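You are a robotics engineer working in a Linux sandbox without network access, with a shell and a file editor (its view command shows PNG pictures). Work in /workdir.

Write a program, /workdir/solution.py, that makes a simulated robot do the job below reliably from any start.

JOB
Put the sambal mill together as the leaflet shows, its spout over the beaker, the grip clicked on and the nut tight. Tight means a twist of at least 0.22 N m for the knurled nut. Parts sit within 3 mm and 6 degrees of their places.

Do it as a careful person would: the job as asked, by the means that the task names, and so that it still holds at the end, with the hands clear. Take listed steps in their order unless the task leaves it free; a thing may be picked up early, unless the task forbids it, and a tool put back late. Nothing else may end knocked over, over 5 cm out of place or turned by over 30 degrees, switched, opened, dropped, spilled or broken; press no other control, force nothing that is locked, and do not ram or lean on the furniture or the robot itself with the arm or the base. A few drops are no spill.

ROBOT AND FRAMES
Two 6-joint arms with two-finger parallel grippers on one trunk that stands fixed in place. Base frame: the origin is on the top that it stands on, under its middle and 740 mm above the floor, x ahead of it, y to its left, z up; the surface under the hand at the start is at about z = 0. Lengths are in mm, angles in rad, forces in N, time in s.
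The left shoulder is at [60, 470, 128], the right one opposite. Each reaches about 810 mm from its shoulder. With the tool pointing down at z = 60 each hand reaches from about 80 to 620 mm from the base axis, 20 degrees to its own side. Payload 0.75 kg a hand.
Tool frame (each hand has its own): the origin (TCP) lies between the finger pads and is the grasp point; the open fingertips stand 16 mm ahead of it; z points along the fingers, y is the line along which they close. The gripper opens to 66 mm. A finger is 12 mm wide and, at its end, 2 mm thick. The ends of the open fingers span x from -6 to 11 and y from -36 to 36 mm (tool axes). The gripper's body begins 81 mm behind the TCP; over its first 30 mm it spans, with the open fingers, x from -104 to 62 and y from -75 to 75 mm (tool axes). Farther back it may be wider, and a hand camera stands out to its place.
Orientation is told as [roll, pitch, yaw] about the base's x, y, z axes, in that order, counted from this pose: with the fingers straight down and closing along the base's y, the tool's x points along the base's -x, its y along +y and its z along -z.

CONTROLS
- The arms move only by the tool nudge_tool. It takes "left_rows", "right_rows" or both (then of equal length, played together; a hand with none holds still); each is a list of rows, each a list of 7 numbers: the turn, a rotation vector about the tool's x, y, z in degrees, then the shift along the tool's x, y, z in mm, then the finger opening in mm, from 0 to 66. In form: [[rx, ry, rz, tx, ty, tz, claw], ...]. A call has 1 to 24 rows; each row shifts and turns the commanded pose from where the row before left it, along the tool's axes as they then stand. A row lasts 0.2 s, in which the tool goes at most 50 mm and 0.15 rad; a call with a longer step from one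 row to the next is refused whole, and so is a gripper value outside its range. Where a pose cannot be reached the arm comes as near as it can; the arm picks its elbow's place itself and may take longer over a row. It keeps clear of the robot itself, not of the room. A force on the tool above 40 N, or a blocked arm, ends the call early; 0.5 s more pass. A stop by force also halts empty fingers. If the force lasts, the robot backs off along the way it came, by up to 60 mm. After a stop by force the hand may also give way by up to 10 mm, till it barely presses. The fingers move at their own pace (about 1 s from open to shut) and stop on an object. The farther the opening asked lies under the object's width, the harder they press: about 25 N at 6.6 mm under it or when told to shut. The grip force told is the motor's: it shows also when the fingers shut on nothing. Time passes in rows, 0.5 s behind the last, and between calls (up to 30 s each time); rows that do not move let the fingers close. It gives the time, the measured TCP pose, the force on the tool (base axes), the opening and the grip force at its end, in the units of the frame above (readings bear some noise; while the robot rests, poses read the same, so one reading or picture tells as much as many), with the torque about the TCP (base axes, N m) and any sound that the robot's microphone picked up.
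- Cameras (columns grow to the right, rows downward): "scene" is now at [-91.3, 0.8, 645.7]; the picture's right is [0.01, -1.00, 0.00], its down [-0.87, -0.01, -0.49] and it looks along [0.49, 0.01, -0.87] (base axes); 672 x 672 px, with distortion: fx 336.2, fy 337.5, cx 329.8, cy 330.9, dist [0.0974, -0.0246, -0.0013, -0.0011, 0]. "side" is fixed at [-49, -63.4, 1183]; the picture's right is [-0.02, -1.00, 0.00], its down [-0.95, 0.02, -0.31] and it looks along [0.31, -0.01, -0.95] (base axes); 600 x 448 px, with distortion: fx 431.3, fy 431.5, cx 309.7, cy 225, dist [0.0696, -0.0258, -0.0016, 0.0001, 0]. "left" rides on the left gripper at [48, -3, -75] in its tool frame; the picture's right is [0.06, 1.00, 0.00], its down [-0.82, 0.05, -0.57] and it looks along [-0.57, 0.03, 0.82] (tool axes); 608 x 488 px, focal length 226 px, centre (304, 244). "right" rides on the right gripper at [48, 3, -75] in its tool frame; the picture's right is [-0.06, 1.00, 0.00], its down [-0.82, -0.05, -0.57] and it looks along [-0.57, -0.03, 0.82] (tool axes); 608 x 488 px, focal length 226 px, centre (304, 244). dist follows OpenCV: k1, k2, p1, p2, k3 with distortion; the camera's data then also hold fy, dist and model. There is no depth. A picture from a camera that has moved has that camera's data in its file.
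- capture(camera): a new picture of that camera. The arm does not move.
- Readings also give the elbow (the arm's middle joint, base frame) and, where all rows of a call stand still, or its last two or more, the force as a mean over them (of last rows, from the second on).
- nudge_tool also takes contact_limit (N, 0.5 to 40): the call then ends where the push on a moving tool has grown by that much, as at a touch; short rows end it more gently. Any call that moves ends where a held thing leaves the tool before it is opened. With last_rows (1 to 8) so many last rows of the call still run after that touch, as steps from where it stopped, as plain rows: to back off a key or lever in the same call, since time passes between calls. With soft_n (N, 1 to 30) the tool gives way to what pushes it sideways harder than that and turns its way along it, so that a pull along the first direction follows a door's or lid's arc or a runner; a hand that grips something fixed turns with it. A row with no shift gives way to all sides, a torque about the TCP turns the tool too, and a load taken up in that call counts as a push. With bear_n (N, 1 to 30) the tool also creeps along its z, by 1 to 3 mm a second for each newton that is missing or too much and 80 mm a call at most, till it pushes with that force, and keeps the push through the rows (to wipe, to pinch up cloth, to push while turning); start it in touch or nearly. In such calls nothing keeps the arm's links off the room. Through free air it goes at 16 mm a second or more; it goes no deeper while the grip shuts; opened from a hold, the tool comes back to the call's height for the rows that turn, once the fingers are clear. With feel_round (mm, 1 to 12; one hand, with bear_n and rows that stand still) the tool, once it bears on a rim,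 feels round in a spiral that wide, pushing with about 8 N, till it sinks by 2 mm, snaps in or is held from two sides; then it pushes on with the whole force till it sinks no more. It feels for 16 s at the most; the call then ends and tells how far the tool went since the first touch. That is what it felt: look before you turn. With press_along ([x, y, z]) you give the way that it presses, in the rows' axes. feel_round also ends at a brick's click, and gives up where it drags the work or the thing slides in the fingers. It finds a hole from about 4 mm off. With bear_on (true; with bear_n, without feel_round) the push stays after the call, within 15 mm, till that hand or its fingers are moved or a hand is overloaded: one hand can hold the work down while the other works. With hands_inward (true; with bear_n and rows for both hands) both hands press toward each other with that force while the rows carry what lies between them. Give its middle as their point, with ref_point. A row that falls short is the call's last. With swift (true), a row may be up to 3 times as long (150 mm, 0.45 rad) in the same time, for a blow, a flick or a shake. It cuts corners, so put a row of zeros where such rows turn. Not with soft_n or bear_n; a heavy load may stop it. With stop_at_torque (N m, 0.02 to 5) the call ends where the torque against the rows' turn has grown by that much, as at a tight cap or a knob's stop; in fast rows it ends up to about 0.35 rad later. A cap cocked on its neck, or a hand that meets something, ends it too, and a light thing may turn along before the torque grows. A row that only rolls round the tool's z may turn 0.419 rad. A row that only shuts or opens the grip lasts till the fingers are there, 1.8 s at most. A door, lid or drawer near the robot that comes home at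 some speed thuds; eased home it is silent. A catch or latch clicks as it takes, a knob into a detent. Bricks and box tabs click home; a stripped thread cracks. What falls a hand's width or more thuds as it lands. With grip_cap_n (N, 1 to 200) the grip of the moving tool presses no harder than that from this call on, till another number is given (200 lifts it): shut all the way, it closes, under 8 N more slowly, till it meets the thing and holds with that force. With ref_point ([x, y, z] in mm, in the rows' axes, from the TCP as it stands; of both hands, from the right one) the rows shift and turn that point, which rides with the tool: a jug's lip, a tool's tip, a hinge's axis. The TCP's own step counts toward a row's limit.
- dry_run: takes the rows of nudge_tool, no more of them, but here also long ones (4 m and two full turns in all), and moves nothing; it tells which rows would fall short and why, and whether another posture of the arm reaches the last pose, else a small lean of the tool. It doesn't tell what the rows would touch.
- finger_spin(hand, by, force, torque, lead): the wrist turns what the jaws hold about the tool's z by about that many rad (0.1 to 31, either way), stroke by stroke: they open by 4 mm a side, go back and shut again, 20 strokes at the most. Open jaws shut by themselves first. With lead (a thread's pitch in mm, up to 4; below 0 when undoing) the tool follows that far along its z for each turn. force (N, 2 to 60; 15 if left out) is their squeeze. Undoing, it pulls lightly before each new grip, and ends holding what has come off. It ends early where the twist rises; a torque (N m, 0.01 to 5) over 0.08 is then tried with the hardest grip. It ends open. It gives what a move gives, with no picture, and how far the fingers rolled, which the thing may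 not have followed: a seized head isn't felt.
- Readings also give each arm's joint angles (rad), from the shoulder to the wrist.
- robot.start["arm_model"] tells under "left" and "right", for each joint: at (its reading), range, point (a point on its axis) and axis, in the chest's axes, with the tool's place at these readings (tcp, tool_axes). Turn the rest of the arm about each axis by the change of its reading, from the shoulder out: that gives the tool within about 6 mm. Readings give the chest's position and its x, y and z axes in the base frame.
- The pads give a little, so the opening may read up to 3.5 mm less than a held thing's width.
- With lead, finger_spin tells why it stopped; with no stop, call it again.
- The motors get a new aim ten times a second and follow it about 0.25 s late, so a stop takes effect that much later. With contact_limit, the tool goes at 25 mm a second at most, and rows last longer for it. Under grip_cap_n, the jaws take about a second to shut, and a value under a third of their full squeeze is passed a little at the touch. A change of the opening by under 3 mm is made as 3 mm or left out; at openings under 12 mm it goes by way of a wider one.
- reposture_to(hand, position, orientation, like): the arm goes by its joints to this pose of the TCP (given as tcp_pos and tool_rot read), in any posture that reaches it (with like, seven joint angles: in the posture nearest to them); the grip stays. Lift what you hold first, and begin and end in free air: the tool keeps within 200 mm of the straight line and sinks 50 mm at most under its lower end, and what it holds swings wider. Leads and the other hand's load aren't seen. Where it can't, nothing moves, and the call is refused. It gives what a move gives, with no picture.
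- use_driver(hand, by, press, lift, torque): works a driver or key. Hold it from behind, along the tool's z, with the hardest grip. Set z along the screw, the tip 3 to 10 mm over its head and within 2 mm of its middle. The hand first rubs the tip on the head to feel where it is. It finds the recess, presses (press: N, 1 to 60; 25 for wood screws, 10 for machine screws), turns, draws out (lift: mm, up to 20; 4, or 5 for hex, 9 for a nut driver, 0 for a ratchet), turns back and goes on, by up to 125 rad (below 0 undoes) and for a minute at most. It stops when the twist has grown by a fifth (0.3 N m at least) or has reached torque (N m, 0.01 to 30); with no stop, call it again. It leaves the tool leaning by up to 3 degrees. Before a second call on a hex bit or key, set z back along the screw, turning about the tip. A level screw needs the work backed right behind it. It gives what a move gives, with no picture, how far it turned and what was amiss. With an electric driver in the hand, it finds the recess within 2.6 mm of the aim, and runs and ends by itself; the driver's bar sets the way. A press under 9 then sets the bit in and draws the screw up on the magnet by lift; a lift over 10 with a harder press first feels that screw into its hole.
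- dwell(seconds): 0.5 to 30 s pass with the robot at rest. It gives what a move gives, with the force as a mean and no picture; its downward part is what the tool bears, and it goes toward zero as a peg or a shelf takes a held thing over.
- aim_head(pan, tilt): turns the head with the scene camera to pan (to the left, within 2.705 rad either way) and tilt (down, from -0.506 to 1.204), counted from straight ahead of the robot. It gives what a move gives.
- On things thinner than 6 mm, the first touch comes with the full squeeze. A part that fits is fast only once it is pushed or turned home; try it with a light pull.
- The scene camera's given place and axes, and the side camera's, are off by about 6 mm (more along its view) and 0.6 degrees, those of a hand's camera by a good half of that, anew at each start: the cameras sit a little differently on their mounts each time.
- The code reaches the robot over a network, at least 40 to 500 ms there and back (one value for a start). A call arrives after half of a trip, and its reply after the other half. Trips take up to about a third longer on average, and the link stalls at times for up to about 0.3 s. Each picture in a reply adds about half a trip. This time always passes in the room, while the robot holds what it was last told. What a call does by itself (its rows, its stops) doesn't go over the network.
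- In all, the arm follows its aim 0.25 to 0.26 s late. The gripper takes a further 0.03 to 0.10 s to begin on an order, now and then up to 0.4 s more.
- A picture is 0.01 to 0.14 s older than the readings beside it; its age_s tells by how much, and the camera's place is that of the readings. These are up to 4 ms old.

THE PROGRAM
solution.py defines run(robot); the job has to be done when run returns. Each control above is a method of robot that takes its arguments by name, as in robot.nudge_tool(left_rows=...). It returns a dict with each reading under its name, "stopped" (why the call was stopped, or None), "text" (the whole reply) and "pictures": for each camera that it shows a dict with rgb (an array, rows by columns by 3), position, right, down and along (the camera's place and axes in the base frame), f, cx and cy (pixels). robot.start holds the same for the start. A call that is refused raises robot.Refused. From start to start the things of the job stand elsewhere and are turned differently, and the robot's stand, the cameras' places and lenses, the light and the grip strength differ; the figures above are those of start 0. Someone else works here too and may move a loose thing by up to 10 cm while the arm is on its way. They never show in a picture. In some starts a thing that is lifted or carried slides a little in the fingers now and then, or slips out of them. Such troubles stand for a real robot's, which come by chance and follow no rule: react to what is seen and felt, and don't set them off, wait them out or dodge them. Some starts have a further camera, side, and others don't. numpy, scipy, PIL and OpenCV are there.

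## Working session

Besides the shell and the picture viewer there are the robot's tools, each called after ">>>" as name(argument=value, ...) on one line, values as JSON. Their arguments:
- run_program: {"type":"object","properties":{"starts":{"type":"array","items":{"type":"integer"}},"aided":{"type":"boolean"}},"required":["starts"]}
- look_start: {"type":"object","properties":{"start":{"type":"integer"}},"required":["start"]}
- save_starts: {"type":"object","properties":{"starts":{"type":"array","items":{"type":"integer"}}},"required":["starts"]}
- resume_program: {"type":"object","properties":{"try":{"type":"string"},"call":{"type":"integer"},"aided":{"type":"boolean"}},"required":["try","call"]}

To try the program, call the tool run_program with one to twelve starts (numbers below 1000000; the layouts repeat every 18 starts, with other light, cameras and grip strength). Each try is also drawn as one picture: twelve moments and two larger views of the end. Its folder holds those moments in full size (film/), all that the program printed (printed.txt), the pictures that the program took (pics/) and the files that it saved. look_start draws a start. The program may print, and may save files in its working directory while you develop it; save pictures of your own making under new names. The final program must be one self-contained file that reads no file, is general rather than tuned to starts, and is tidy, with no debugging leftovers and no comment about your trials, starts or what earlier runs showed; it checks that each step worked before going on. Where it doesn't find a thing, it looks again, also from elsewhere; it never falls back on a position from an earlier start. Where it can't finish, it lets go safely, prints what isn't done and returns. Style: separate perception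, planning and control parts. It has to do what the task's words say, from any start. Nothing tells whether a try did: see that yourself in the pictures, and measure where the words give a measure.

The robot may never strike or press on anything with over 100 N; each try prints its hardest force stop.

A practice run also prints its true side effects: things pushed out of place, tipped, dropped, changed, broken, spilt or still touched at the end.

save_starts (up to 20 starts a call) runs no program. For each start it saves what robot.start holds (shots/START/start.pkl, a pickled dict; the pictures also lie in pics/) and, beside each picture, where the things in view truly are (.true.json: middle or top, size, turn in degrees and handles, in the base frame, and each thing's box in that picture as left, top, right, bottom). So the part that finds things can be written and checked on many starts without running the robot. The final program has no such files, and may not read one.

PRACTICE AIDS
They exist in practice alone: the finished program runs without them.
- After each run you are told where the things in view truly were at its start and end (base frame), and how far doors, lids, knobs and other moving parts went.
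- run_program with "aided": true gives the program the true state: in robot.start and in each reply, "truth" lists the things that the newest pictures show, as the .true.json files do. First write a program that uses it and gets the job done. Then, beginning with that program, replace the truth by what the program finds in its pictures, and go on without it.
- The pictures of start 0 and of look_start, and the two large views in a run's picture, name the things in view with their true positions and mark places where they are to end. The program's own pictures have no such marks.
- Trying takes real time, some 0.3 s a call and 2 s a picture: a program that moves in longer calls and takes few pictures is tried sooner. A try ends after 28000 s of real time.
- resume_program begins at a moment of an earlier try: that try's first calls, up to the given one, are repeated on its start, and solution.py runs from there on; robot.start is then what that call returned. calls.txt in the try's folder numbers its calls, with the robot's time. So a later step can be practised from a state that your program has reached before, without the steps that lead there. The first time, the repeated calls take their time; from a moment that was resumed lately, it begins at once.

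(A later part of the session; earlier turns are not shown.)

```bash
cd /workdir/dev; cat src/m_job.py
```

```text
# ======================================================================================================
# Control: the job
# ======================================================================================================

class Seat(NamedTuple):
    """Heights of a part's underside: when it has been put on, when it comes over the spindle's or pin's tip and
    when it meets what guides it; that guide's name, and the turn after which the part fits again (0: any)."""
    height: float
    entry: float
    tight: float
    guide: str
    period: int = 0


SEATS = {'beaker': Seat(PLATE_TOP, 15, 15, 'base'),
         'pan': Seat(FLANGE_TOP, SPINDLE_TOP, BOSS_TOP, 'base', 360),
         'stone': Seat(74, SPINDLE_TOP, BOSS_TOP, 'base', 90),
         'spacer': Seat(87, SPINDLE_TOP, SPINDLE_TOP, 'spindle'),
         'runner': Seat(97, SPINDLE_TOP, SPINDLE_TOP, 'spindle'),
         'hopper': Seat(112, SPINDLE_TOP, 118, 'runner'),
         'crank': Seat(163.3, SPINDLE_TOP, SPINDLE_TOP - 14, 'spindle', 60),
         'spring': Seat(180.5, SPINDLE_TOP, SPINDLE_TOP, 'spindle'),
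         'nut': Seat(207.5, SPINDLE_TOP, SPINDLE_TOP, 'spindle'),
         'grip': Seat(175.0, 198.3, 198.3, 'crank')}
TURNS_WITH = {'crank': 'runner', 'grip': 'crank'}
WEIGHTS = {'base': {'base': 2.0}, 'spindle': {}, 'runner': {'runner': 2.0},
           'crank': {'crank': 2.0, 'base': 0.3, 'spindle': 0.3}}
SPACER_FALL, APPROACH, MILL_RADIUS = 13.0, 26.0, 55.0
NUT_HOME, NUT_PITCH, NUT_TWIST, NUT_DRAG = 198.5, 1.5, 0.22, 0.17
GRIP_TOP, CLICK_FORCE = 48.0, 32.0
PARKED = {'left': frame((290, 480, 320), TOOL_DOWN), 'right': frame((290, -480, 320), TOOL_DOWN)}
SWEEP_SPOTS = ((470, 70), (120, 110), (380, 330), (160, 300))
ATTEMPTS = 6


class Job:
    """Takes the steps of the leaflet."""

    def __init__(self, robot):
        self.robot, self.world, self.head_fix = robot, World(), np.eye(4)
        self.handled, self.tried = set(), []
        self.arms = {side: Arm(robot, side, self.world) for side in SHOULDERS}

    # ---- getting about -----------------------------------------------------------------------------------

    def obstacles(self, *but):
        return Obstacles(self.world.things(*but), self.world.clutter)

    def travel(self, arm, pose):
        """Takes an arm to a pose by a free way; the other arm is parked first."""
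        for other in self.arms.values():
            if other is not arm:
                self.park(other)
        self.route(arm, pose)

    def route(self, arm, pose):
        bulk = Bulk(max(arm.claw, arm.width), load_corners(*arm.load[:2]) if arm.load else None)
        arm.go(*find_route(arm.side, arm.joints, joints_for(arm.side, pose), bulk, self.obstacles()))

    def park(self, arm):
        if np.linalg.norm(arm.pose[:3, 3] - PARKED[arm.side][:3, 3]) > 50:
            self.route(arm, PARKED[arm.side])

    def lift_clear(self, arm):
        """Lifts the hand straight up till it and its load are off the table or the mill."""
        low = (arm.pose @ arm.load.pose if arm.load else shifted(arm.pose, -UP * 20))[:3, 3]
        on_mill = np.linalg.norm(low[:2] - self.world.base[:2, 3]) < 110 and low[2] > 60
        arm.rise((SPINDLE_TOP + APPROACH if on_mill else HOVER - 20) - low[2], 10.0)

    # ---- looking -----------------------------------------------------------------------------------------

    def head_view(self):
        for arm in self.arms.values():
            self.park(arm)
        view = View(self.robot.capture(camera='scene')['pictures']['scene'])
        view.pose = self.head_fix @ view.pose
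        return view

    def hand_view(self, arm, target, distance):
        """A picture of the target from above by this hand's camera, or None where the arm can't get there."""
        choices = viewpoints(arm.side, target, arm.mount, self.obstacles(), distance, 262)
        if not choices:
            return None
        arm.claw = 66.0
        self.travel(arm, tool_pose(arm.side, min(choices, key=lambda joints: np.abs(joints - arm.joints).max())))
        return arm.look()

    def calibrate(self, arm):
        """Shows the base to the hand's camera from four postures that differ widely."""
        world, visited = self.world, []
        middle = carry(world.base, (-20, 0, 60))
        choices = [joints for distance in (230, 300)
                   for joints in viewpoints(arm.side, middle, arm.mount, self.obstacles(), distance, 262)]
        while world.calibration.count(arm.side) < 4:
            if len(visited) > 8 or not choices:
                raise Trouble(f'the {arm.side} camera does not find the base')
            apart = [min(np.linalg.norm((joints - other) * (3, 3, 3, 1, 2, 0.5)) for other in visited) if visited
                     else -np.abs(joints - arm.joints).max() for joints in choices]
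            visited.append(choices[int(np.argmax(apart))])
            self.travel(arm, tool_pose(arm.side, visited[-1]))
            view, rough = arm.look(), world.calibration.count(arm.side) < 2
            doubt = doubt_from_camera(view.pose, world.base, *((10, 2.5) if rough else (4, 1)))
            fit = world.sight_mill(view, world.base, doubt, 70 if rough else 18)
            if fit and fit.length > 400:
                world.calibration.add(arm.side, arm.joints, arm.mount, view, fit)

    def get_bearings(self):
        """Finds the base and the leaflet, and calibrates both arms and the head camera on the base."""
        head, world = self.head_view(), self.world
        if not world.find_mill(head):
            raise Trouble('the base is not to be seen')
        seen = world.base
        for arm in self.arms.values():
            self.calibrate(arm)
        fit = fit_shape(head, world.mill(), seen, doubt_from_camera(head.pose, world.base, 7, 0.6), ROBOT_BODY,
                        prior=world.base)
        self.head_fix = world.base @ inverse(fit.pose)

    def locate(self, name):
        """Looks for a part from the head, then on the mill if it has been handled, then all over the table."""
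        world, view = self.world, self.head_view()
        world.survey(view, [part for part in SEATS if part not in world.fitted], True)
        world.clutter = find_clutter(view, world.things())
        if name in world.loose or (name in self.handled and self.is_on_mill(name)):
            return
        for arm, sign in zip(self.arms.values(), (1, -1)):
            for x, y in SWEEP_SPOTS:
                view = self.hand_view(arm, np.array([x, sign * y, 0.0]), 330)
                if view:
                    world.survey(view, [name], False)
                if name in world.loose:
                    return
        raise Trouble(f'the {name} is nowhere to be seen')

    def mill_view(self, spot):
        """A picture from above of a point given in the base's frame, and the base's pose as that picture has it."""
        spot = carry(self.world.base, spot)
        for arm in sorted(self.arms.values(), key=lambda arm: np.linalg.norm(SHOULDERS[arm.side] - spot)):
            view = self.hand_view(arm, spot, 170)
            if view:
                return view, self.sight_mill(arm, view).pose
        raise Trouble('neither hand can look at the mill')

    def is_on_mill(self, name):
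        """Looks whether a part that was lost has come to lie on the mill, and notes it if so."""
        place = self.places(name)[0]
        view, base = self.mill_view(carry(place, UP * 10))
        if name not in ROUND:
            self.world.fitted[name] = place
            self.world.sight_turn(view, name, base, 180)
            place = self.world.fitted.pop(name)
        return self.note_placed(view, name, base, place)

    def note_placed(self, view, name, base, place):
        """Notes a part as fitted where the picture shows it in its place, or as loose where it is stuck near it."""
        fit = self.world.sight_fitted(view, name, base, place)
        miss = step_between(place, fit.pose)
        say('PLACED', name, fit.score, miss)
        if fit.score < 0.4:
            return False
        if np.linalg.norm(miss[:2]) < 3.5 and miss[2] < 6 and np.linalg.norm(miss[3:5]) < 7:
            self.world.fitted[name] = standing(*place[:3, 3], yaw_of(fit.pose))
        else:
            self.world.loose[name] = self.world.base @ fit.pose
        return True

    def sight_load(self, arm, view, doubt=(0.7, 0.3, 0.7, 0.7, 1.2, 0.7), needed=True):
        """Fits the part in the fingers anew."""
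        name, held, _ = arm.load
        fit = seek_held(view, name, arm.pose, held, doubt, [(self.world.mill(), self.world.base)])
        say('held', name, fit.score, fit.length, step_between(arm.pose @ held, fit.pose))
        show(view, name, fit.pose, self.world.standing_fast())
        if fit.score > (0.3 if needed else 0.5):
            arm.load = arm.load._replace(pose=inverse(arm.pose) @ fit.pose)
        elif needed:
            raise Trouble(f'the {name} does not sit in the fingers as it should')

    def sight_mill(self, arm, view, before=None, guide='spindle'):
        """The mill's fit as this hand sees it from here, building on a fit made close by."""
        pose = before.pose if before else self.world.base
        doubt = 2 * before.covariance + doubt_from_camera(view.pose, pose, 0.4, 0.1) if before else \
            doubt_from_camera(view.pose, pose, 2.0, 0.5)
        fit = self.world.sight_mill(view, pose, doubt, 3 if before else 8, arm.carried(), **WEIGHTS[guide])
        return fit or Fit(pose, 0.0, 0.0, doubt)

    # ---- taking ------------------------------------------------------------------------------------------

    def places(self, name):
        """Each pose in the base's frame in which the part may be put on."""
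        seat, fitted = SEATS[name], self.world.fitted
        place = frame((RING_X * (name == 'beaker'), 0, seat.height))
        if name == 'crank':
            place = standing(0, 0, seat.height, yaw_of(fitted['runner']) + 30)
        if name == 'grip':
            place = frame(carry(fitted['crank'], (CRANK_LENGTH, 0, seat.height - SEATS['crank'].height)))
        return spun(place, range(0, 360, seat.period or 15))

    def approach(self, name):
        """Plans the part's move and looks at it from above, till plan and picture agree."""
        world, seat = self.world, SEATS[name]
        fall = SPACER_FALL * (name == 'spacer')
        for _ in range(3):
            planned, goals = world.loose[name], [(0.0, shifted(world.base @ place, UP * fall)) for place in self.places(name)]
            move = plan_move(name, planned, goals, seat.entry + APPROACH + 6 - seat.height - fall,
                             self.obstacles(name), self.tried)
            say('plan', name, move.side, move.cost, move.final, joints_for(move.side, planned @ move.hold.pose),
                joints_for(move.side, move.goal @ move.hold.pose), move.hold[1:])
            arm = self.arms[move.side]
            arm.claw = move.hold.opening
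            self.travel(arm, lookout(arm.side, planned @ move.hold.pose, LOOKS[name][1], self.obstacles()))
            world.sight_loose(arm.look(), name, 25)
            change = step_between(planned, world.loose[name])
            if np.linalg.norm(change[:2]) < 9 and abs(change[5]) < 8:
                break
        return move

    def take(self, arm, name, hold):
        """Grasps a part with this hold and lifts it."""
        world, tips = self.world, np.array([2.75, 0, 17])
        self.route(arm, shifted(world.loose[name] @ hold.pose, UP * 45))
        arm.reach(shifted(world.loose[name] @ hold.pose, UP * 30))
        world.sight_loose(arm.look(), name, 5)
        pose = world.loose[name]
        self.tried.append(pose @ hold.pose)
        target = carry(pose @ hold.pose, tips)
        if arm.descend(tips, target) > 3:
            raise Trouble(f'something is in the way of the fingers at the {name}')
        arm.ease_off()
        say('at', target - carry(arm.pose, tips), step_between(arm.pose, pose @ hold.pose)[3:])
        held = inverse(arm.pose) @ pose
        held[1, 3] = inverse(hold.pose)[1, 3]
        arm.grip(0.0)
        say('width', arm.width, arm.read('grip_force'))
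        if not max(hold.width - 5, 0.8) < arm.width < hold.width + 6:
            raise Trouble(f'the fingers missed the {name}')
        arm.load = Load(name, held, hold)
        self.handled.add(name)
        for either in self.arms.values():
            either.clicked = False
        del world.loose[name]
        away = carry(pose, SHAPES[name].cloud)[:, :2] - world.base[:2, 3]
        overhang = MILL_RADIUS + 12 - np.linalg.norm(away, axis=1).min()
        if 'pan' in world.fitted and 0 < overhang < 25:
            arm.glide(UP * 12)
            arm.glide(np.r_[unit(away.mean(0)) * (overhang + 4), 0])
        self.lift_clear(arm)
        self.sight_load(arm, arm.look(), (1.5, 0.6, 1.5, 1.5, 2.5, 1.5))

    # ---- placing -----------------------------------------------------------------------------------------

    def bring_over(self, arm, place):
        """Brings the load over its place on the mill and looks at both; gives the mill's fit and the place."""
        name, seat, world, mill = arm.load.name, SEATS[arm.load.name], self.world, None

        def above(base):
            return base @ shifted(place, UP * (seat.entry + APPROACH - place[2, 3])) @ inverse(arm.load.pose)

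        shifts = [np.zeros(3)]
        if seat.guide in ('spindle', 'crank'):
            shifts = side_looks(arm.side, arm.view, arm.mount, above(world.base), arm.load,
                                carry(world.base, np.r_[place[:2, 3], seat.entry]), self.obstacles())
        for shift in shifts:
            hand = shifted(above(mill.pose if mill else world.base), shift)
            if joint_room(joints_for(arm.side, hand)) < -4:
                raise Trouble(f'the {name} has turned too far in the fingers')
            if mill is None:
                self.travel(arm, shifted(hand, UP * 6))
            arm.reach(hand)
            view = arm.look()
            self.sight_load(arm, view)
            if name == 'grip' and mill is None:
                world.sight_turn(view, 'crank', self.sight_mill(arm, view).pose, 10, arm.carried())
                place = frame(self.places(name)[0][:3, 3], place[:3, :3])
            mill = self.sight_mill(arm, view, mill, seat.guide)
        hand = above(mill.pose)
        say('over', step_between(arm.pose, hand))
        if np.linalg.norm(step_between(arm.pose, hand)[3:]) > 1.2:
            arm.reach(hand)
        arm.glide((hand - arm.pose)[:3, 3] * (1, 1, 0))
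        return mill, place

    def work_down(self, arm, target, enough, push=3.5):
        """Lowers the load toward the target, wiggling it where it sticks; tells whether it came near enough."""
        origin, keyed = arm.load.pose[:3, 3], bool(SEATS[arm.load.name].period)
        left = arm.descend(origin, target, False, push, 4.0)
        for radius, twist in ((3.5, 5.0), (4.5, 8.0), (5.5, 13.0)):
            say('left', left - enough, arm.read('contact_force'))
            if left < enough:
                break
            arm.wiggle(origin, radius, twist * keyed)
            left = arm.descend(origin, target, False, push, 4.0)
        return left < enough

    def thread_on(self, arm, place, mill):
        """Brings the load onto what guides it; tells whether it went on."""
        seat = SEATS[arm.load.name]

        def spot(height):
            return carry(mill.pose, np.r_[place[:2, 3], height])

        if seat.entry - seat.tight > APPROACH:
            if arm.descend(arm.load.pose[:3, 3], spot(seat.tight + APPROACH), stride=14.0) > 5:
                return False
            view = arm.look()
            self.sight_load(arm, view)
            mill.covariance = mill.covariance + doubt_from_camera(view.pose, mill.pose, 0.5, 0.1)
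            mill.pose = self.sight_mill(arm, view, mill, seat.guide).pose
        arm.descend(arm.load.pose[:3, 3], spot(seat.tight + 0.5))
        say('aimed', step_between(arm.pose @ arm.load.pose, mill.pose @ frame(np.r_[place[:2, 3], seat.tight], place[:3, :3])))
        depth = min(8.0, seat.tight - seat.height)
        return self.work_down(arm, spot(seat.tight - depth - 1), 1 + depth / 2)

    def seat(self, arm, place, mill):
        """Slides the load down to its place; tells whether it is found to sit there."""
        name, origin, height = arm.load.name, arm.load.pose[:3, 3], mill.pose[2, 3] / 2 + place[2, 3]
        leeway = np.clip((SEATS[name].tight - SEATS[name].height) / 2, 3.5, 7.0)
        bottom = np.r_[carry(arm.pose, origin)[:2], height]
        if name == 'spacer':
            return arm.descend(origin, bottom + UP * (SPACER_FALL + 3), push=8.0, stride=14.0) < 8
        arm.descend(origin, bottom + UP * (16 if name == 'crank' else 4), push=8.0, stride=14.0)
        self.work_down(arm, bottom - UP * 5, 5 + 0.7 * leeway, 3.5 if arm.load.hold.width < 5 else 5.0)
        if name != 'spring':
            self.sight_load(arm, arm.look(), (1.5, 0.5, 1.5, 2, 3, 1.5), False)
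        pose = arm.pose @ arm.load.pose
        arm.ease_off()
        say('SEAT', name, pose[2, 3] - height, step_between(mill.pose @ place, pose))
        return pose[2, 3] - height < leeway and (angle_between(pose[:3, 2], UP) < 6 or name not in ('beaker', 'hopper'))

    def let_go(self, arm):
        """Opens the fingers and lifts the hand off."""
        opening, arm.load = arm.load.hold.let_go, None
        arm.grip(opening)
        self.lift_clear(arm)

    def put(self, arm, goal):
        """Fits the load to the mill and looks whether it has stayed in place."""
        name, world = arm.load.name, self.world
        place = min(self.places(name), key=lambda other: abs(wrap(yaw_of(world.base @ other) - yaw_of(goal))))
        for _ in range(3):
            mill, place = self.bring_over(arm, place)
            if self.thread_on(arm, place, mill) and self.seat(arm, place, mill):
                break
            self.lift_clear(arm)
        else:
            self.tried.append(goal @ arm.load.hold.pose)
            raise Trouble(f'the {name} does not go on')
        place = world.fitted[name] = standing(*place[:3, 3], yaw_of(inverse(mill.pose) @ arm.pose @ arm.load.pose))
        self.let_go(arm)
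        for step in (45, 25):
            back = shifted(arm.pose, -unit(arm.pose[:3, 2] * (1, 1, 0)) * step)
            if is_free(arm.side, back, arm.claw, self.obstacles(), 14):
                self.route(arm, back)
                break
        view = arm.look()
        base = self.sight_mill(arm, view).pose
        del world.fitted[name]
        self.note_placed(view, name, base, place)

    def set_down(self, arm, goal):
        """Puts the load on the table: level where the hand can turn so, else with the hand as it took it."""
        name, held, hold = arm.load
        if not Access(self.obstacles(), HOVER, 3.0).rate(arm.side, goal @ inverse(held), hold.let_go):
            held = inverse(hold.pose)
        self.travel(arm, shifted(goal @ inverse(held), UP * (HOVER - 20)))
        arm.descend(held[:3, 3], goal[:3, 3] + UP * 4, stride=14.0)
        arm.descend(held[:3, 3], goal[:3, 3] - UP * 8, False)
        arm.ease_off()
        self.world.loose[name] = goal
        self.let_go(arm)

    # ---- the steps ---------------------------------------------------------------------------------------

    def fit(self, name):
        """Puts a part on the mill, if need be by way of a handier place on the table."""
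        for _ in range(3):
            if name not in self.world.fitted:
                if name in TURNS_WITH:
                    view, base = self.mill_view(UP * SEATS['spring'].height)
                    self.world.sight_turn(view, TURNS_WITH[name], base, 30 if name == 'crank' else 180)
                self.locate(name)
            if name not in self.world.fitted:
                move = self.approach(name)
                arm = self.arms[move.side]
                self.take(arm, name, move.hold)
                (self.put if move.final else self.set_down)(arm, move.goal)
        if name not in self.world.fitted:
            raise Trouble(f'the {name} does not stay in its place')
        self.tried.clear()

    def idle_stroke(self, arm, poses):
        """The torques that the joints' own friction shows at every second pose of a stroke with open fingers."""
        arm.reach(poses[0])
        torques = []
        for last in range(2, len(poses), 2):
            arm.sweep(poses[last - 2:last + 1])
            torques.append(arm.read('torque')[2])
        arm.sweep(poses[::-1])
        return torques

    def turn_nut(self, arm, poses, idle):
        """One stroke; gives the twist at every second pose. Slipping fingers stray from the nut, which ends it."""
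        arm.reach(poses[0])
        arm.grip(0.0)
        if abs(arm.width - NUT_WIDTH) > 4:
            raise Trouble('the fingers missed the nut')
        offset, twists = step_between(arm.pose, poses[0]), []
        for last, friction in zip(range(2, len(poses), 2), idle):
            ran = arm.sweep(poses[last - 2:last + 1])
            twists.append(arm.read('torque')[2] - friction)
            stray = np.linalg.norm((step_between(arm.pose, poses[last]) - offset)[:2])
            say('  piece', twists[-1], stray, arm.width, arm.read('contact_force'), level=2)
            hard = np.count_nonzero(np.greater(twists, NUT_DRAG))
            if not ran or hard > 3 or stray > (4.5 if hard else 11):
                break
        arm.grip(NUT_WIDTH + 14)
        if ran and stray < 11:
            arm.sweep(poses[last::-1])
        else:
            arm.rise(25)
            self.route(arm, shifted(poses[0], UP * 25))
        return twists

    def tighten(self):
        """Screws the nut down and turns on till it has withstood more than the twist asked for in several strokes."""
        world = self.world
        stroke = plan_stroke(carry(world.base, UP * SPINDLE_TOP), self.obstacles('nut'))
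        arm, height = self.arms[stroke.side], world.fitted['nut'][2, 3]
        poses = stroke.poses(carry(world.base, UP * (height + 40)))
        arm.claw = NUT_WIDTH + 14
        self.travel(arm, poses[len(poses) // 2])
        base = self.sight_mill(arm, arm.look()).pose
        poses = stroke.poses(carry(base, UP * (height + 25)))
        self.route(arm, poses[0])
        idle, peaks = np.mean([self.idle_stroke(arm, poses) for _ in range(2)], 0), []
        say('idle', idle)
        for _ in range(int(1.5 * (SEATS['nut'].height - NUT_HOME) / NUT_PITCH * 360 / (15 * len(idle))) + 14):
            twists = self.turn_nut(arm, stroke.poses(carry(base, UP * height)), idle)
            say('stroke', height, np.array(twists))
            height = max(height - NUT_PITCH * 15 / 360 * np.count_nonzero(np.less(twists, NUT_TWIST)), NUT_HOME)
            world.fitted['nut'] = frame(UP * height)
            peaks = peaks + [max(twists)] if twists[-1] > NUT_DRAG or len(twists) < len(idle) else []
            if np.count_nonzero(np.greater(peaks, NUT_TWIST + 0.07)) > 4 or len(peaks) > 11:
                break
        self.lift_clear(arm)
        say('TWIST', np.array(peaks), level=0)
        if np.count_nonzero(np.greater(peaks, NUT_TWIST + 0.02)) < 2:
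            raise Trouble('the nut does not get tight')
        if height > NUT_HOME + 2.5:
            raise Trouble('the nut has jammed above its place')

    def click_on(self):
        """Presses on the grip with shut fingers, ever harder, till it is heard to click."""
        world, place = self.world, self.world.fitted['grip']
        if any(arm.clicked for arm in self.arms.values()):
            return
        top = carry(world.base @ place, UP * GRIP_TOP)
        side, pose = plan_press(top, self.obstacles())
        arm, tips = self.arms[side], carry(inverse(pose), top)
        arm.claw = 66.0
        self.travel(arm, shifted(pose, UP * 45))
        arm.reach(shifted(pose, UP * 30))
        view = arm.look()
        base = self.sight_mill(arm, view, guide='crank').pose
        fit = world.sight_fitted(view, 'grip', base, place)
        top = carry(base @ (fit.pose if fit.score > 0.4 else place), UP * GRIP_TOP)
        arm.grip(0.0)
        arm.descend(tips, top + UP * 2)
        arm.descend(tips, top - UP * 12, False)
        force = 0.0
        while force < CLICK_FORCE and not arm.clicked and carry(arm.pose, tips)[2] > top[2] - 14:
            force += 4.0
            ran = arm.press(tips, 4.0)
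            say('press', force, arm.read('contact_force'), carry(arm.pose, tips) - top, arm.clicked)
            if not ran:
                force = 0.0
                break
        arm.press(tips, -force)
        arm.rise(40)
        if not arm.clicked:
            raise Trouble('the grip has not clicked')

    def recover(self):
        """Puts down what the hands hold and lifts them clear."""
        for arm in self.arms.values():
            if not arm.load and arm.claw < arm.width + 3:
                arm.grip(min(arm.width + 14, 66.0))
            self.lift_clear(arm)
            if arm.load:
                self.set_down(arm, resting_place(arm.side, arm.load, self.obstacles(), arm.pose[:2, 3]))

    def persist(self, step):
        """Takes a step, starting over where it does not work out."""
        for attempt in range(ATTEMPTS):
            try:
                if attempt:
                    self.recover()
                return step()
            except (Trouble, self.robot.Refused) as trouble:
                say('TROUBLE', trouble, level=0)
                post_mortem(self, f't{STATE["calls"]}', False)  # DEV
                last = trouble
        raise Trouble(last)

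    def withdraw(self):
        """Lets go of everything, as gently as can be, and parks both arms."""
        for step in (self.recover, *(partial(self.retire, arm) for arm in self.arms.values())):
            try:
                step()
            except (Trouble, self.robot.Refused) as trouble:
                print(f'While withdrawing: {trouble}.')

    def retire(self, arm):
        if arm.load:
            self.let_go(arm)
        self.park(arm)

    def steps(self):
        """The leaflet's steps in their order, by name."""
        steps = {'find the base': self.get_bearings}
        for name in SEATS:
            steps[f'fit the {name}'] = partial(self.fit, name)
            if name == 'nut':
                steps['tighten the nut'] = self.tighten
        return {**steps, 'click the grip on': self.click_on}


def run(robot):
    job = Job(robot)
    left = job.steps()
    try:
        for name, step in list(left.items()):
            job.persist(step)
            del left[name]
        print('The mill is put together.')
    except Trouble as trouble:
        print(f'Stopped because {trouble}. Not done: {", ".join(left)}.')
    job.withdraw()
```

```bash
cd /workdir/dev; cat src/k_arm.py src/h_grasps.py
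```

```text
# ======================================================================================================
# Control: one arm
# ======================================================================================================

FRICTION = np.array([0.4, 0.5, 0.5, 0.45, 0.25, 0.45])  # degrees by which each joint trails its command
STIFFNESS = np.array([43.0, 265.0, 227.0, 10.0, 37.0, 10.4])  # N m per rad


class Load(NamedTuple):
    """A part in the fingers, its pose in the hand's frame and the hold with which it was taken."""
    name: str
    pose: np.ndarray
    hold: Hold


def in_rows(start, end):
    """Poses up to end, so close together that a row can take each step."""
    step = step_between(start, end)
    count = int(max(np.linalg.norm(step[:3]) / 49, np.linalg.norm(step[3:]) / 8.4)) + 1
    return [stepped(start, step * row / count) for row in range(1, count)] + [end]


class Arm:
    """One arm with its gripper and camera. Poses are true ones, save for reading and command."""

    def __init__(self, robot, side, world):
        self.robot, self.side, self.world = robot, side, world
        self._note(robot.start)
        self.command, self.claw = self.reading, 66.0
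        self.sag = np.array([0.0, 0.14, -0.45, 0.0, 0.15, 0.0])
        self.told_mount = inverse(self.reading) @ View(robot.start['pictures'][side]).pose
        self.mounts = [(0.5, self.told_mount), fit_mount(robot.start['pictures'][side], self.told_mount, self.width)]
        self.view, self.load = None, None
        self.free_push, self.lost, self.unsure, self.clicked = 3.5, 0.0, False, False

    def _note(self, reply):
        self.reply = reply
        axes = Rotation.from_euler('xyz', self.read('tool_rot')).as_matrix() @ TOOL_DOWN
        self.reading = frame(self.read('tcp_pos'), axes)

    def read(self, name):
        return self.reply[f'{self.side}_{name}']

    @property
    def width(self):
        return self.read('gripper_width')

    @property
    def mount(self):
        """The camera's pose on the hand, by the best fit of the fingers in its pictures."""
        return max(self.mounts, key=lambda entry: entry[0])[1]

    @property
    def offsets(self):
        return self.world.calibration.offsets(self.side)

    @property
    def joints(self):
        return joints_for(self.side, self.reading) + self.offsets

    @property
    def pose(self):
        return tool_pose(self.side, self.joints)

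    def carried(self):
        """(shape, pose) of what the hand holds."""
        return [(SHAPES[self.load.name], self.pose @ self.load.pose)] if self.load else []

    def as_read(self, pose):
        return tool_pose(self.side, joints_for(self.side, pose) - self.offsets)

    def send(self, commands):
        """Runs a row for each commanded pose; tells whether they all ran."""
        commands = [pose for a, b in zip([self.command] + commands, commands) for pose in in_rows(a, b)]
        for first in range(0, len(commands), 24):
            poses = [self.command] + commands[first:first + 24]
            steps = [inverse(a) @ b for a, b in zip(poses, poses[1:])]
            rows = [[round(float(value), 5) for value in (*rotvec(step[:3, :3]), *step[:3, 3], self.claw)]
                    for step in steps]
            self._note(self.robot.nudge_tool(**{f'{self.side}_rows': rows}))
            ran = not (self.reply['stopped'] or ('short by' in self.reply['text'] and np.any(np.array(rows)[:, :6])))
            self.command = poses[-1] if ran else self.reading
            self.unsure |= not (ran or self.reply['stopped'])
            self.clicked |= bool(re.search('heard:.*(click|snap)', self.reply['text']))
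            if self.load and self.width < max(self.load.hold.width - 6, 0.8):
                name, self.load = self.load.name, None
                raise Trouble(f'the {name} has slipped out of the fingers')
            if not ran:
                return False
        return True

    def go(self, *route, step=45.0):
        """Goes by these joint angles, makes up for the joints' friction and learns how they sag."""
        if self.unsure:
            self.anchor()
        change = route[-1] - (route[-2] if len(route) > 1 else self.joints)
        aims = [joints - self.offsets + self.sag for joints in route]
        last = aims[-1] + FRICTION * np.sign(change) * (np.abs(change) > 0.15)
        stops = [joints_for(self.side, self.command)] + aims[:-1] + [last]
        line = [aim for a, b in zip(stops, stops[1:]) for aim in joint_line(self.side, a, b, step, min(7.5, step / 3))]
        if not self.send([tool_pose(self.side, aim) for aim in line + [last, aims[-1]]]):
            raise Trouble(f'the {self.side} arm was held up')
        self.lost = 0.0
        self.sag += 0.6 * np.clip(route[-1] - self.joints, -1, 1)

    def anchor(self):
        """Commands the present pose outright: after a row has fallen short, the command is not known exactly.
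        Close to the robot's body this is refused, and is put off."""
        pose = tool_pose(self.side, joints_for(self.side, self.reading) + self.sag)
        angles = Rotation.from_matrix(pose[:3, :3] @ TOOL_DOWN).as_euler('xyz')
        with suppress(self.robot.Refused):
            self._note(self.robot.reposture_to(hand=self.side, position=pose[:3, 3].tolist(),
                                               orientation=angles.tolist(), like=self.read('joint angles')))
            self.command, self.unsure = pose, False

    def sweep(self, poses):
        """Runs through closely spaced poses, making up for the joints' friction; tells whether it got to the end."""
        way = np.array([joints_for(self.side, pose) for pose in poses])
        aims = way - self.offsets + self.sag + FRICTION * np.tanh(np.gradient(way, axis=0) / 0.2)
        return self.send([tool_pose(self.side, aim) for aim in aims])

    def reach(self, pose, step=15.0):
        """A short move to a pose, repeated while the hand is still turned amiss."""
        for _ in range(3):
            self.go(joints_for(self.side, pose), step=step)
            if np.linalg.norm(step_between(self.pose, pose)[3:]) < 0.6:
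                break

    def glide(self, shift, step=8.0, rest=1):
        """Shifts the command without turning it."""
        shift = self.as_read(shifted(self.pose, shift))[:3, 3] - self.reading[:3, 3]
        count = int(np.ceil(np.linalg.norm(shift) / step)) or 1
        return self.send([shifted(self.command, shift * min(row / count, 1)) for row in range(1, count + rest + 1)])

    def descend(self, point, target, steer=True, push=3.5, stride=8.0):
        """Lowers a point of the hand to the target, steering it on the way while the joints are in motion.
        It stops where it pushes by that many newtons; gives the height that is left."""
        reach = (target - SHOULDERS[self.side]) * (1, 1, 0)
        out, across = unit(reach), np.cross(UP, unit(reach))
        miss = target - carry(self.pose, point)
        while miss[2] < -0.7 and not self.held_up(push):
            height = -miss[2]
            step = np.clip(height / 3 + self.lost / 3, 2.0 if steer else 3.5, stride)
            shift = -UP * step
            if steer:
                way = np.sign(miss @ across)
                lag = (joints_for(self.side, self.command) - joints_for(self.side, self.reading))[0]
                slack = np.radians(np.clip(0.15 - way * lag, 0.0, 0.5)) * np.linalg.norm(reach)
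                shift += out * np.clip(0.9 * miss @ out, -0.45 * step, 0.45 * step)
                shift += across * (0.6 * miss @ across + way * slack) * (abs(miss @ across) > 0.4)
            ran = self.glide(shift, 4.0)
            miss, force = target - carry(self.pose, point), self.read('contact_force')[2]
            say('  down', miss, step, self.read('contact_force'), level=2)
            if height + miss[2] > 0.7 * step:
                self.free_push, self.lost = np.clip(force, 2.0, 5.0), 0.0
            else:
                self.lost += step - height - miss[2]
            if not ran:
                break
        return max(-miss[2], 0.0)

    def press(self, point, force):
        """Adds that many newtons to the downward push of a point of the hand, bending each joint by its share."""
        joints = self.joints
        heights = [carry(tool_pose(self.side, joints + step), point)[2] for step in np.eye(6) * 0.01]
        levers = np.degrees((np.array(heights) - carry(self.pose, point)[2]) / 0.01) / 1000
        start, bend = joints_for(self.side, self.command), -np.degrees(force * levers / STIFFNESS)
        return self.send([tool_pose(self.side, aim) for aim in joint_line(self.side, start, start + bend, 5.0, 2.0)])

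    def held_up(self, push):
        return self.lost > 12 + 1.7 * push or (self.lost > 3 and self.read('contact_force')[2] > self.free_push + push)

    def ease_off(self):
        """Takes back the push with which a descent has ended."""
        if self.lost > 1:
            self.glide(UP * self.lost)
        self.lost = 0.0

    def rise(self, height, step=12.0):
        """Lifts the hand straight up by about that much, or as far as the arm reaches."""
        top, self.lost = self.pose[2, 3] + height, 0.0
        for _ in range(4):
            lift = top - self.pose[2, 3]
            while lift > 4 and joint_room(joints_for(self.side, shifted(self.pose, UP * lift))) < -8:
                lift -= 4
            if lift <= 4:
                break
            self.glide(UP * lift, step)

    def wiggle(self, point, radius, twist):
        """Circles a point of the hand ever wider and twists the hand about it, keeping the push."""
        start, height = self.command, self.pose[2, 3]
        pivot = carry(start, point)
        commands = []
        for row in range(1, 24):
            swell = min(1.0, 0.5 + row / 32)
            shift = turn('z', row * 52) @ (radius * swell, 0, 0)
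            commands.append(frame(pivot + shift, turn('z', twist * swell * np.sin(row * 0.62))) @ shifted(start, -pivot))
        self.send(commands + [start])
        self.lost = max(self.lost - height + self.pose[2, 3], 0.0)

    def grip(self, opening):
        self.claw = opening
        self.send([self.command] * 3)

    def look(self):
        """A picture of the hand's camera, placed truly and with the fingers masked."""
        picture = self.robot.capture(camera=self.side)['pictures'][self.side]
        view = View(picture)
        self.reading = view.pose @ inverse(self.told_mount)
        if len(self.mounts) < 6:
            self.mounts.append(fit_mount(picture, self.told_mount, self.width))
        view.pose = self.pose @ self.mount
        mask_fingers(view, self.pose, self.width)
        self.view = view
        return view
# ======================================================================================================
# Planning: how to hold and move each part
# ======================================================================================================

class Grasp(NamedTuple):
    """Width between the pads, opening on the way, fingertip height on the part, the hand's leans (best first),
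    the radius of the wall that is pinched (0: across the middle), the bearings that the part allows, how far along
    the part's x it is taken and what speaks against it."""
    width: float
    opening: float
    height: float
    leans: tuple
    wall: float = 0.0
    bearings: tuple = tuple(range(0, 360, 15))
    along: float = 0.0
    penalty: float = 0.0


class Hold(NamedTuple):
    """The hand's pose in a part's frame, with the width, opening and penalty of that grasp."""
    pose: np.ndarray
    width: float
    opening: float
    penalty: float

    @property
    def let_go(self):
        return min(self.opening, self.width + 14.0)

    def narrowed(self):
        return self._replace(opening=min(self.opening, self.width + 11.0))


# Grasps without leans only serve to move a part on the table.
NUT_WIDTH = 33.6
GRASPS = {'beaker': [Grasp(52.5, 66, 18, (28, 10, 45)), Grasp(2, 18, 33, (20, 35, 50, 60), 26.4, penalty=2.0)],
          'pan': [Grasp(3, 22, 9, (20, 30, 10, 40), 53.5)],
          'stone': [Grasp(58, 66, 13, (41,))], 'spacer': [Grasp(18, 36, 2.5, (43,))],
          'runner': [Grasp(25, 46, 36, (28, 38)), Grasp(25, 46, 56, (), penalty=0.7)],
          'hopper': [Grasp(3, 20, 37, (20, 30, 40), 49.5)],
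          'crank': [Grasp(34, 52, 3, (28, 38), 0, (-30, -15, 0, 15, 30, 150, 165, 180, 195, 210)),
                    Grasp(16, 34, 3, (), 0, (0, 180), 34, 0.5)],
          'spring': [Grasp(17, 38, 4, (28, 38))], 'nut': [Grasp(NUT_WIDTH, 52, 3, (28, 38))],
          'grip': [Grasp(29.6, 50, 4, (), 0, (0, 180), -11), Grasp(23, 44, 4, (), 0, (0, 180), 12, 0.8),
                   Grasp(48, 66, 4, (), 0, (90, 270), 0, 1.5)]}
ROUGH_STYLES = [(0, False), (20, False), (35, False), (50, False), (20, True), (35, True), (45, True)]
HOVER = 90.0


def hand_at(spot, bearing, lean, camera_up=True):
    """The hand's pose with the lowest corners of its fingertips on either side of the spot."""
    axes = hand_axes(bearing, lean, camera_up)
    corner = 2.75 + (-5.25 if camera_up else 5.25) * min(lean / 20, 1)
    return frame(spot - axes @ (corner, 0, 17), axes)


def holds_for(name, rough=False):
    """The holds with which a part can be fitted or, if rough, moved on the table."""
    if name == 'grip' and not rough:
        return [Hold(frame(UP * 35, hand_axes(180, lean, True)) @ frame((-2.75, 0, -10)), 29.6, 50, 0.3 * rank)
                for rank, lean in enumerate((50, 60, 70, 80))]
    holds = []
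    for grasp in GRASPS[name]:
        styles = ROUGH_STYLES if rough else [(lean, True) for lean in grasp.leans]
        for (rank, (lean, camera_up)), bearing, wall in product(enumerate(styles), grasp.bearings,
                                                                {grasp.wall, -grasp.wall}):
            spot = turn('z', bearing) @ (0, wall, grasp.height) + (grasp.along, 0, 0)
            poor_view = 0.3 * rank + abs(wrap(bearing, 180)) / 30 * (name == 'crank')
            if name != 'pan' or spot[0] > -0.6 * grasp.wall:
                holds.append(Hold(inverse(at_rest(name)) @ hand_at(spot, bearing, lean, camera_up), grasp.width,
                                  grasp.opening, grasp.penalty + poor_view * (not rough)))
    return holds


class Move(NamedTuple):
    """An arm takes a part with this hold and brings it to the goal pose: its final one, or one on the table."""
    cost: float
    side: str
    hold: Hold
    goal: np.ndarray
    final: bool = True


class Access:
    """Rates how well an arm can go straight down to a hand pose from a given height above it. Poses like those
    that have been tried in vain cost more."""

    def __init__(self, obstacles, rise, least_gap, tried=()):
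        self.obstacles, self.least_gap, self.known = obstacles, least_gap, {}
        self.lifts, self.tried = np.linspace(0, rise, 2 + int(rise / 45)), tried

    def rate(self, side, pose, opening):
        """(cost, joint angles at the top), or None."""
        key = side, opening, (pose[:3] * (20, 20, 20, 0.5)).round().astype(int).tobytes()
            self.known[key] = self._rate(side, pose, empty_hand(opening))

    def _rate(self, side, pose, bulk):
        way = [joints_for(side, shifted(pose, UP * lift)) for lift in self.lifts]
        room, gap = min(map(joint_room, way)), FAR_ENOUGH
        if room < 0 or np.abs(np.diff(way, axis=0)).max() > 30:
            return None
        for joints in way:
            gap = min(gap, self.obstacles.gap(side, joints, bulk, tips_too=False))
            if gap < self.least_gap:
                return None
        repeats = sum(np.linalg.norm(step_between(pose, other) / (25, 25, 25, 16, 16, 16)) < 1 for other in self.tried)
        tightness = 0.7 * max(self.least_gap, 2) * np.exp(-(gap - self.least_gap) / 5)
        return 2.5 * np.exp(-room / 12) + tightness + 1.2 * repeats, way[-1]


def best_move(start, goals, holds, taking, placing):
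    """The cheapest move from the start pose to one of the (penalty, goal pose), or None."""
    moves = []
    for side, hold in product(SHOULDERS, holds):
        if joint_room(joints_for(side, start @ hold.pose)) < 0:
            continue
        ends = [(extra, goal, placing.rate(side, goal @ hold.pose, hold.let_go)) for extra, goal in goals]
        ends = [end for end in ends if end[2]]
        begin = taking.rate(side, start @ hold.pose, hold.opening) if ends else None
        moves += [Move(hold.penalty + extra + begin[0] + cost + np.abs(joints - begin[1]).max() / 300, side, hold, goal)
                  for extra, goal, (cost, joints) in (ends if begin else ())]
    return min(moves, key=lambda move: move.cost, default=None)


def free_places(name, obstacles, near, spacing, yaws):
    """For spots on the table, the nearest first, the poses in which the part can rest there with room round it."""
    low = cKDTree(obstacles.points[obstacles.points[:, 2] < 120, :2])
    spots = np.array([(x, y) for x in range(60, 481, spacing) for y in range(-325, 326, spacing)], float)
    spots = spots[low.query(spots)[0] > LOOKS[name][1] + 22]
    for spot in spots[np.argsort(np.linalg.norm(spots - near, axis=1))]:
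        places = [standing(*spot, 0, yaw) @ at_rest(name) for yaw in yaws]
        places = [place for place in places if low.query(carry(place, SHAPES[name].cloud[::3])[:, :2])[0].min() > 20]
        if places:
            yield places


def plan_move(name, start, goals, rise, obstacles, tried=()):
    """The move that brings a part to one of its goals or, where that is awkward, to a handier place on the table."""
    holds, rough = holds_for(name), holds_for(name, rough=True)
    for margin in (5.0, 1.0, -2.0):
        moves = moves_for(name, start, goals, holds, rough, Access(obstacles, HOVER, margin, tried),
                          Access(obstacles, rise, margin - 3, tried))
        if moves:
            return min(moves, key=lambda move: move.cost)
        holds, rough = [hold.narrowed() for hold in holds], [hold.narrowed() for hold in rough]
    raise Trouble(f'neither arm can get at the {name}')


def moves_for(name, start, goals, holds, rough, taking, placing):
    """The direct move, if there is one, and where that is not handy some that take the part elsewhere first."""
    direct = best_move(start, goals, holds, taking, placing)
    if direct and direct.cost < 6:
        return [direct]
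    moves = [direct._replace(cost=direct.cost - 2)] if direct else []
    holds = [hold for hold in holds
             if any(placing.rate(side, goal @ hold.pose, hold.let_go) for side in SHOULDERS for _, goal in goals)]
    rough = [hold for hold in rough if any(taking.rate(side, start @ hold.pose, hold.opening) for side in SHOULDERS)]
    any_yaw, halfway = len(goals) > 12 and name != 'grip', (start[:2, 3] + goals[0][1][:2, 3]) / 2
    for places in islice(free_places(name, taking.obstacles, halfway, 50, range(0, 360, 30)), 36 * bool(rough)):
        onward = [best_move(place, goals, holds, taking, placing) for place in places[:1 if any_yaw else None]]
        onward = [(move.cost, place) for move, place in zip(onward * len(places), places) if move]
        relay = best_move(start, onward, rough, taking, taking) if onward else None
        if relay:
            moves.append(relay._replace(final=False))
            if relay.cost < 3 or len(moves) > 4:
                break
    return moves


def resting_place(side, load, obstacles, near):
    """A pose on the table in which an arm can put down its load."""
    access, choices = Access(obstacles, HOVER, 5.0), []
    for places in free_places(load.name, obstacles, near, 25, range(0, 360, 20)):
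        rated = [(access.rate(side, place @ load.hold.pose, load.hold.let_go), place) for place in places]
        choices += [(rating[0], place) for rating, place in rated if rating]
        if any(cost < 1.5 for cost, _ in choices):
            break
    if not choices:
        raise Trouble(f'there is no place to put the {load.name} down')
    return min(choices, key=lambda choice: choice[0])[1]


def viewpoints(side, target, mount, obstacles, distance, height):
    """Joint angles from which the hand's camera looks down at the target, with the fingertips at least that high."""
    found, bulk = [], empty_hand(66)
    for lean, camera_up in ((0, False), (15, False), (10, True), (30, True), (45, True)):
        for bearing in range(0, 360, 20):
            axes = hand_axes(bearing, lean, camera_up)
            sight = axes @ mount[:3, :3] @ unit((0, -0.25, 1))
            pose = frame(target - distance * sight - axes @ mount[:3, 3], axes)
            pose[2, 3] = max(pose[2, 3], height + 17)
            joints = joints_for(side, pose)
            if joint_room(joints) > 8 and obstacles.gap(side, joints, bulk) > 35:
                found.append(joints)
    return found


def lookout(side, hand, radius, obstacles):
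    """A pose above a grasp, drawn back so far that the fingers do not hide a part of that radius."""
    back = -unit(hand[:3, 0] * (1, 1, 0))
    for share in (1.0, 0.6, 0.3):
        pose = shifted(hand, UP * HOVER + back * share * (radius + 30))
        if is_free(side, pose, 66, obstacles, 20):
            return pose
    return shifted(hand, UP * HOVER)


def side_looks(side, view, mount, hand, load, spot, obstacles):
    """Two level shifts of the hand, small and well apart, at which its camera sees the spot past the load."""
    view, choices = copy(view), []
    rim = spot + np.c_[circle(8, 6), np.zeros(len(circle(8, 6)))]
    for angle in range(0, 360, 20):
        for distance in range(14, 70, 5):
            pose = shifted(hand, turn('z', angle) @ (distance, 0, 0))
            view.pose, back = pose @ mount, inverse(pose @ load.pose)
            hidden = SHAPES[load.name].hides(carry(back, rim), carry(back, view.eye)) | ~view.shows(view.project(rim))
            if not hidden.any() and is_free(side, pose, load.hold.width, obstacles, 8):
                choices.append((joint_room(joints_for(side, pose)), pose[:3, 3] - hand[:3, 3]))
                break
    enough = min(12.0, max([room for room, _ in choices], default=0.0) - 8)
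    choices = [shift for room, shift in choices if room > max(enough, 0.0)]
    if not choices:
        raise Trouble(f'the {load.name} hides its place from the camera')
    near = min(choices, key=np.linalg.norm)
    return max(choices, key=lambda shift: np.linalg.norm(shift - near) - 0.9 * np.linalg.norm(shift)), near


class Stroke(NamedTuple):
    """An arm turns the nut clockwise, with the hand at this lean, through these bearings."""
    side: str
    lean: float
    bearings: np.ndarray

    def poses(self, nut):
        """The hand's poses for a nut whose underside has its middle at that point."""
        return [hand_at(nut + UP * 2.0, bearing, self.lean, False) for bearing in self.bearings]


def plan_stroke(tip, obstacles):
    """The handiest stroke for a nut that starts at the spindle's tip: wide, and with the hand nearly upright."""
    strokes, bulk, bearings = [], empty_hand(NUT_WIDTH + 18), np.arange(540, -180, -7.5)
    for side in SHOULDERS:
        for lean in range(0, 50, 8):
            high, low = ([joints_for(side, pose) for pose in Stroke(side, lean, bearings).poses(tip + UP * lift)]
                         for lift in (10, -25))
            run = []
            for bearing, a, b, before in zip(bearings, high, low, high[:1] + high):
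                fine = min(joint_room(a), joint_room(b)) > 5 and np.abs(a - before).max() < 12
                run = run + [bearing] if fine and obstacles.gap(side, b, bulk) > 0 else []
                if 8 < len(run) < 25:
                    strokes.append(Stroke(side, lean, np.array(run)))
    if not strokes:
        raise Trouble('neither arm can turn the nut')
    return max(strokes, key=lambda stroke: 7.5 * len(stroke.bearings) - 2.5 * stroke.lean)


def plan_press(top, obstacles):
    """The side and the pose in which shut fingers bear on a point from above, in the plane where the arm is stiff."""
    access, choices = Access(obstacles, 45, -1.0), []
    for side, shoulder in SHOULDERS.items():
        bearing = np.degrees(np.arctan2(top[1] - shoulder[1], top[0] - shoulder[0]))
        for lean in range(0, 50, 7):
            pose = hand_at(top, bearing, lean, False)
            rating = access.rate(side, shifted(pose, UP * 5), 0)
            choices += [(rating[0] + lean / 25, side, pose)] if rating else []
    if not choices:
        raise Trouble('neither arm can press on the grip')
    return min(choices, key=lambda choice: choice[0])[1:]
```

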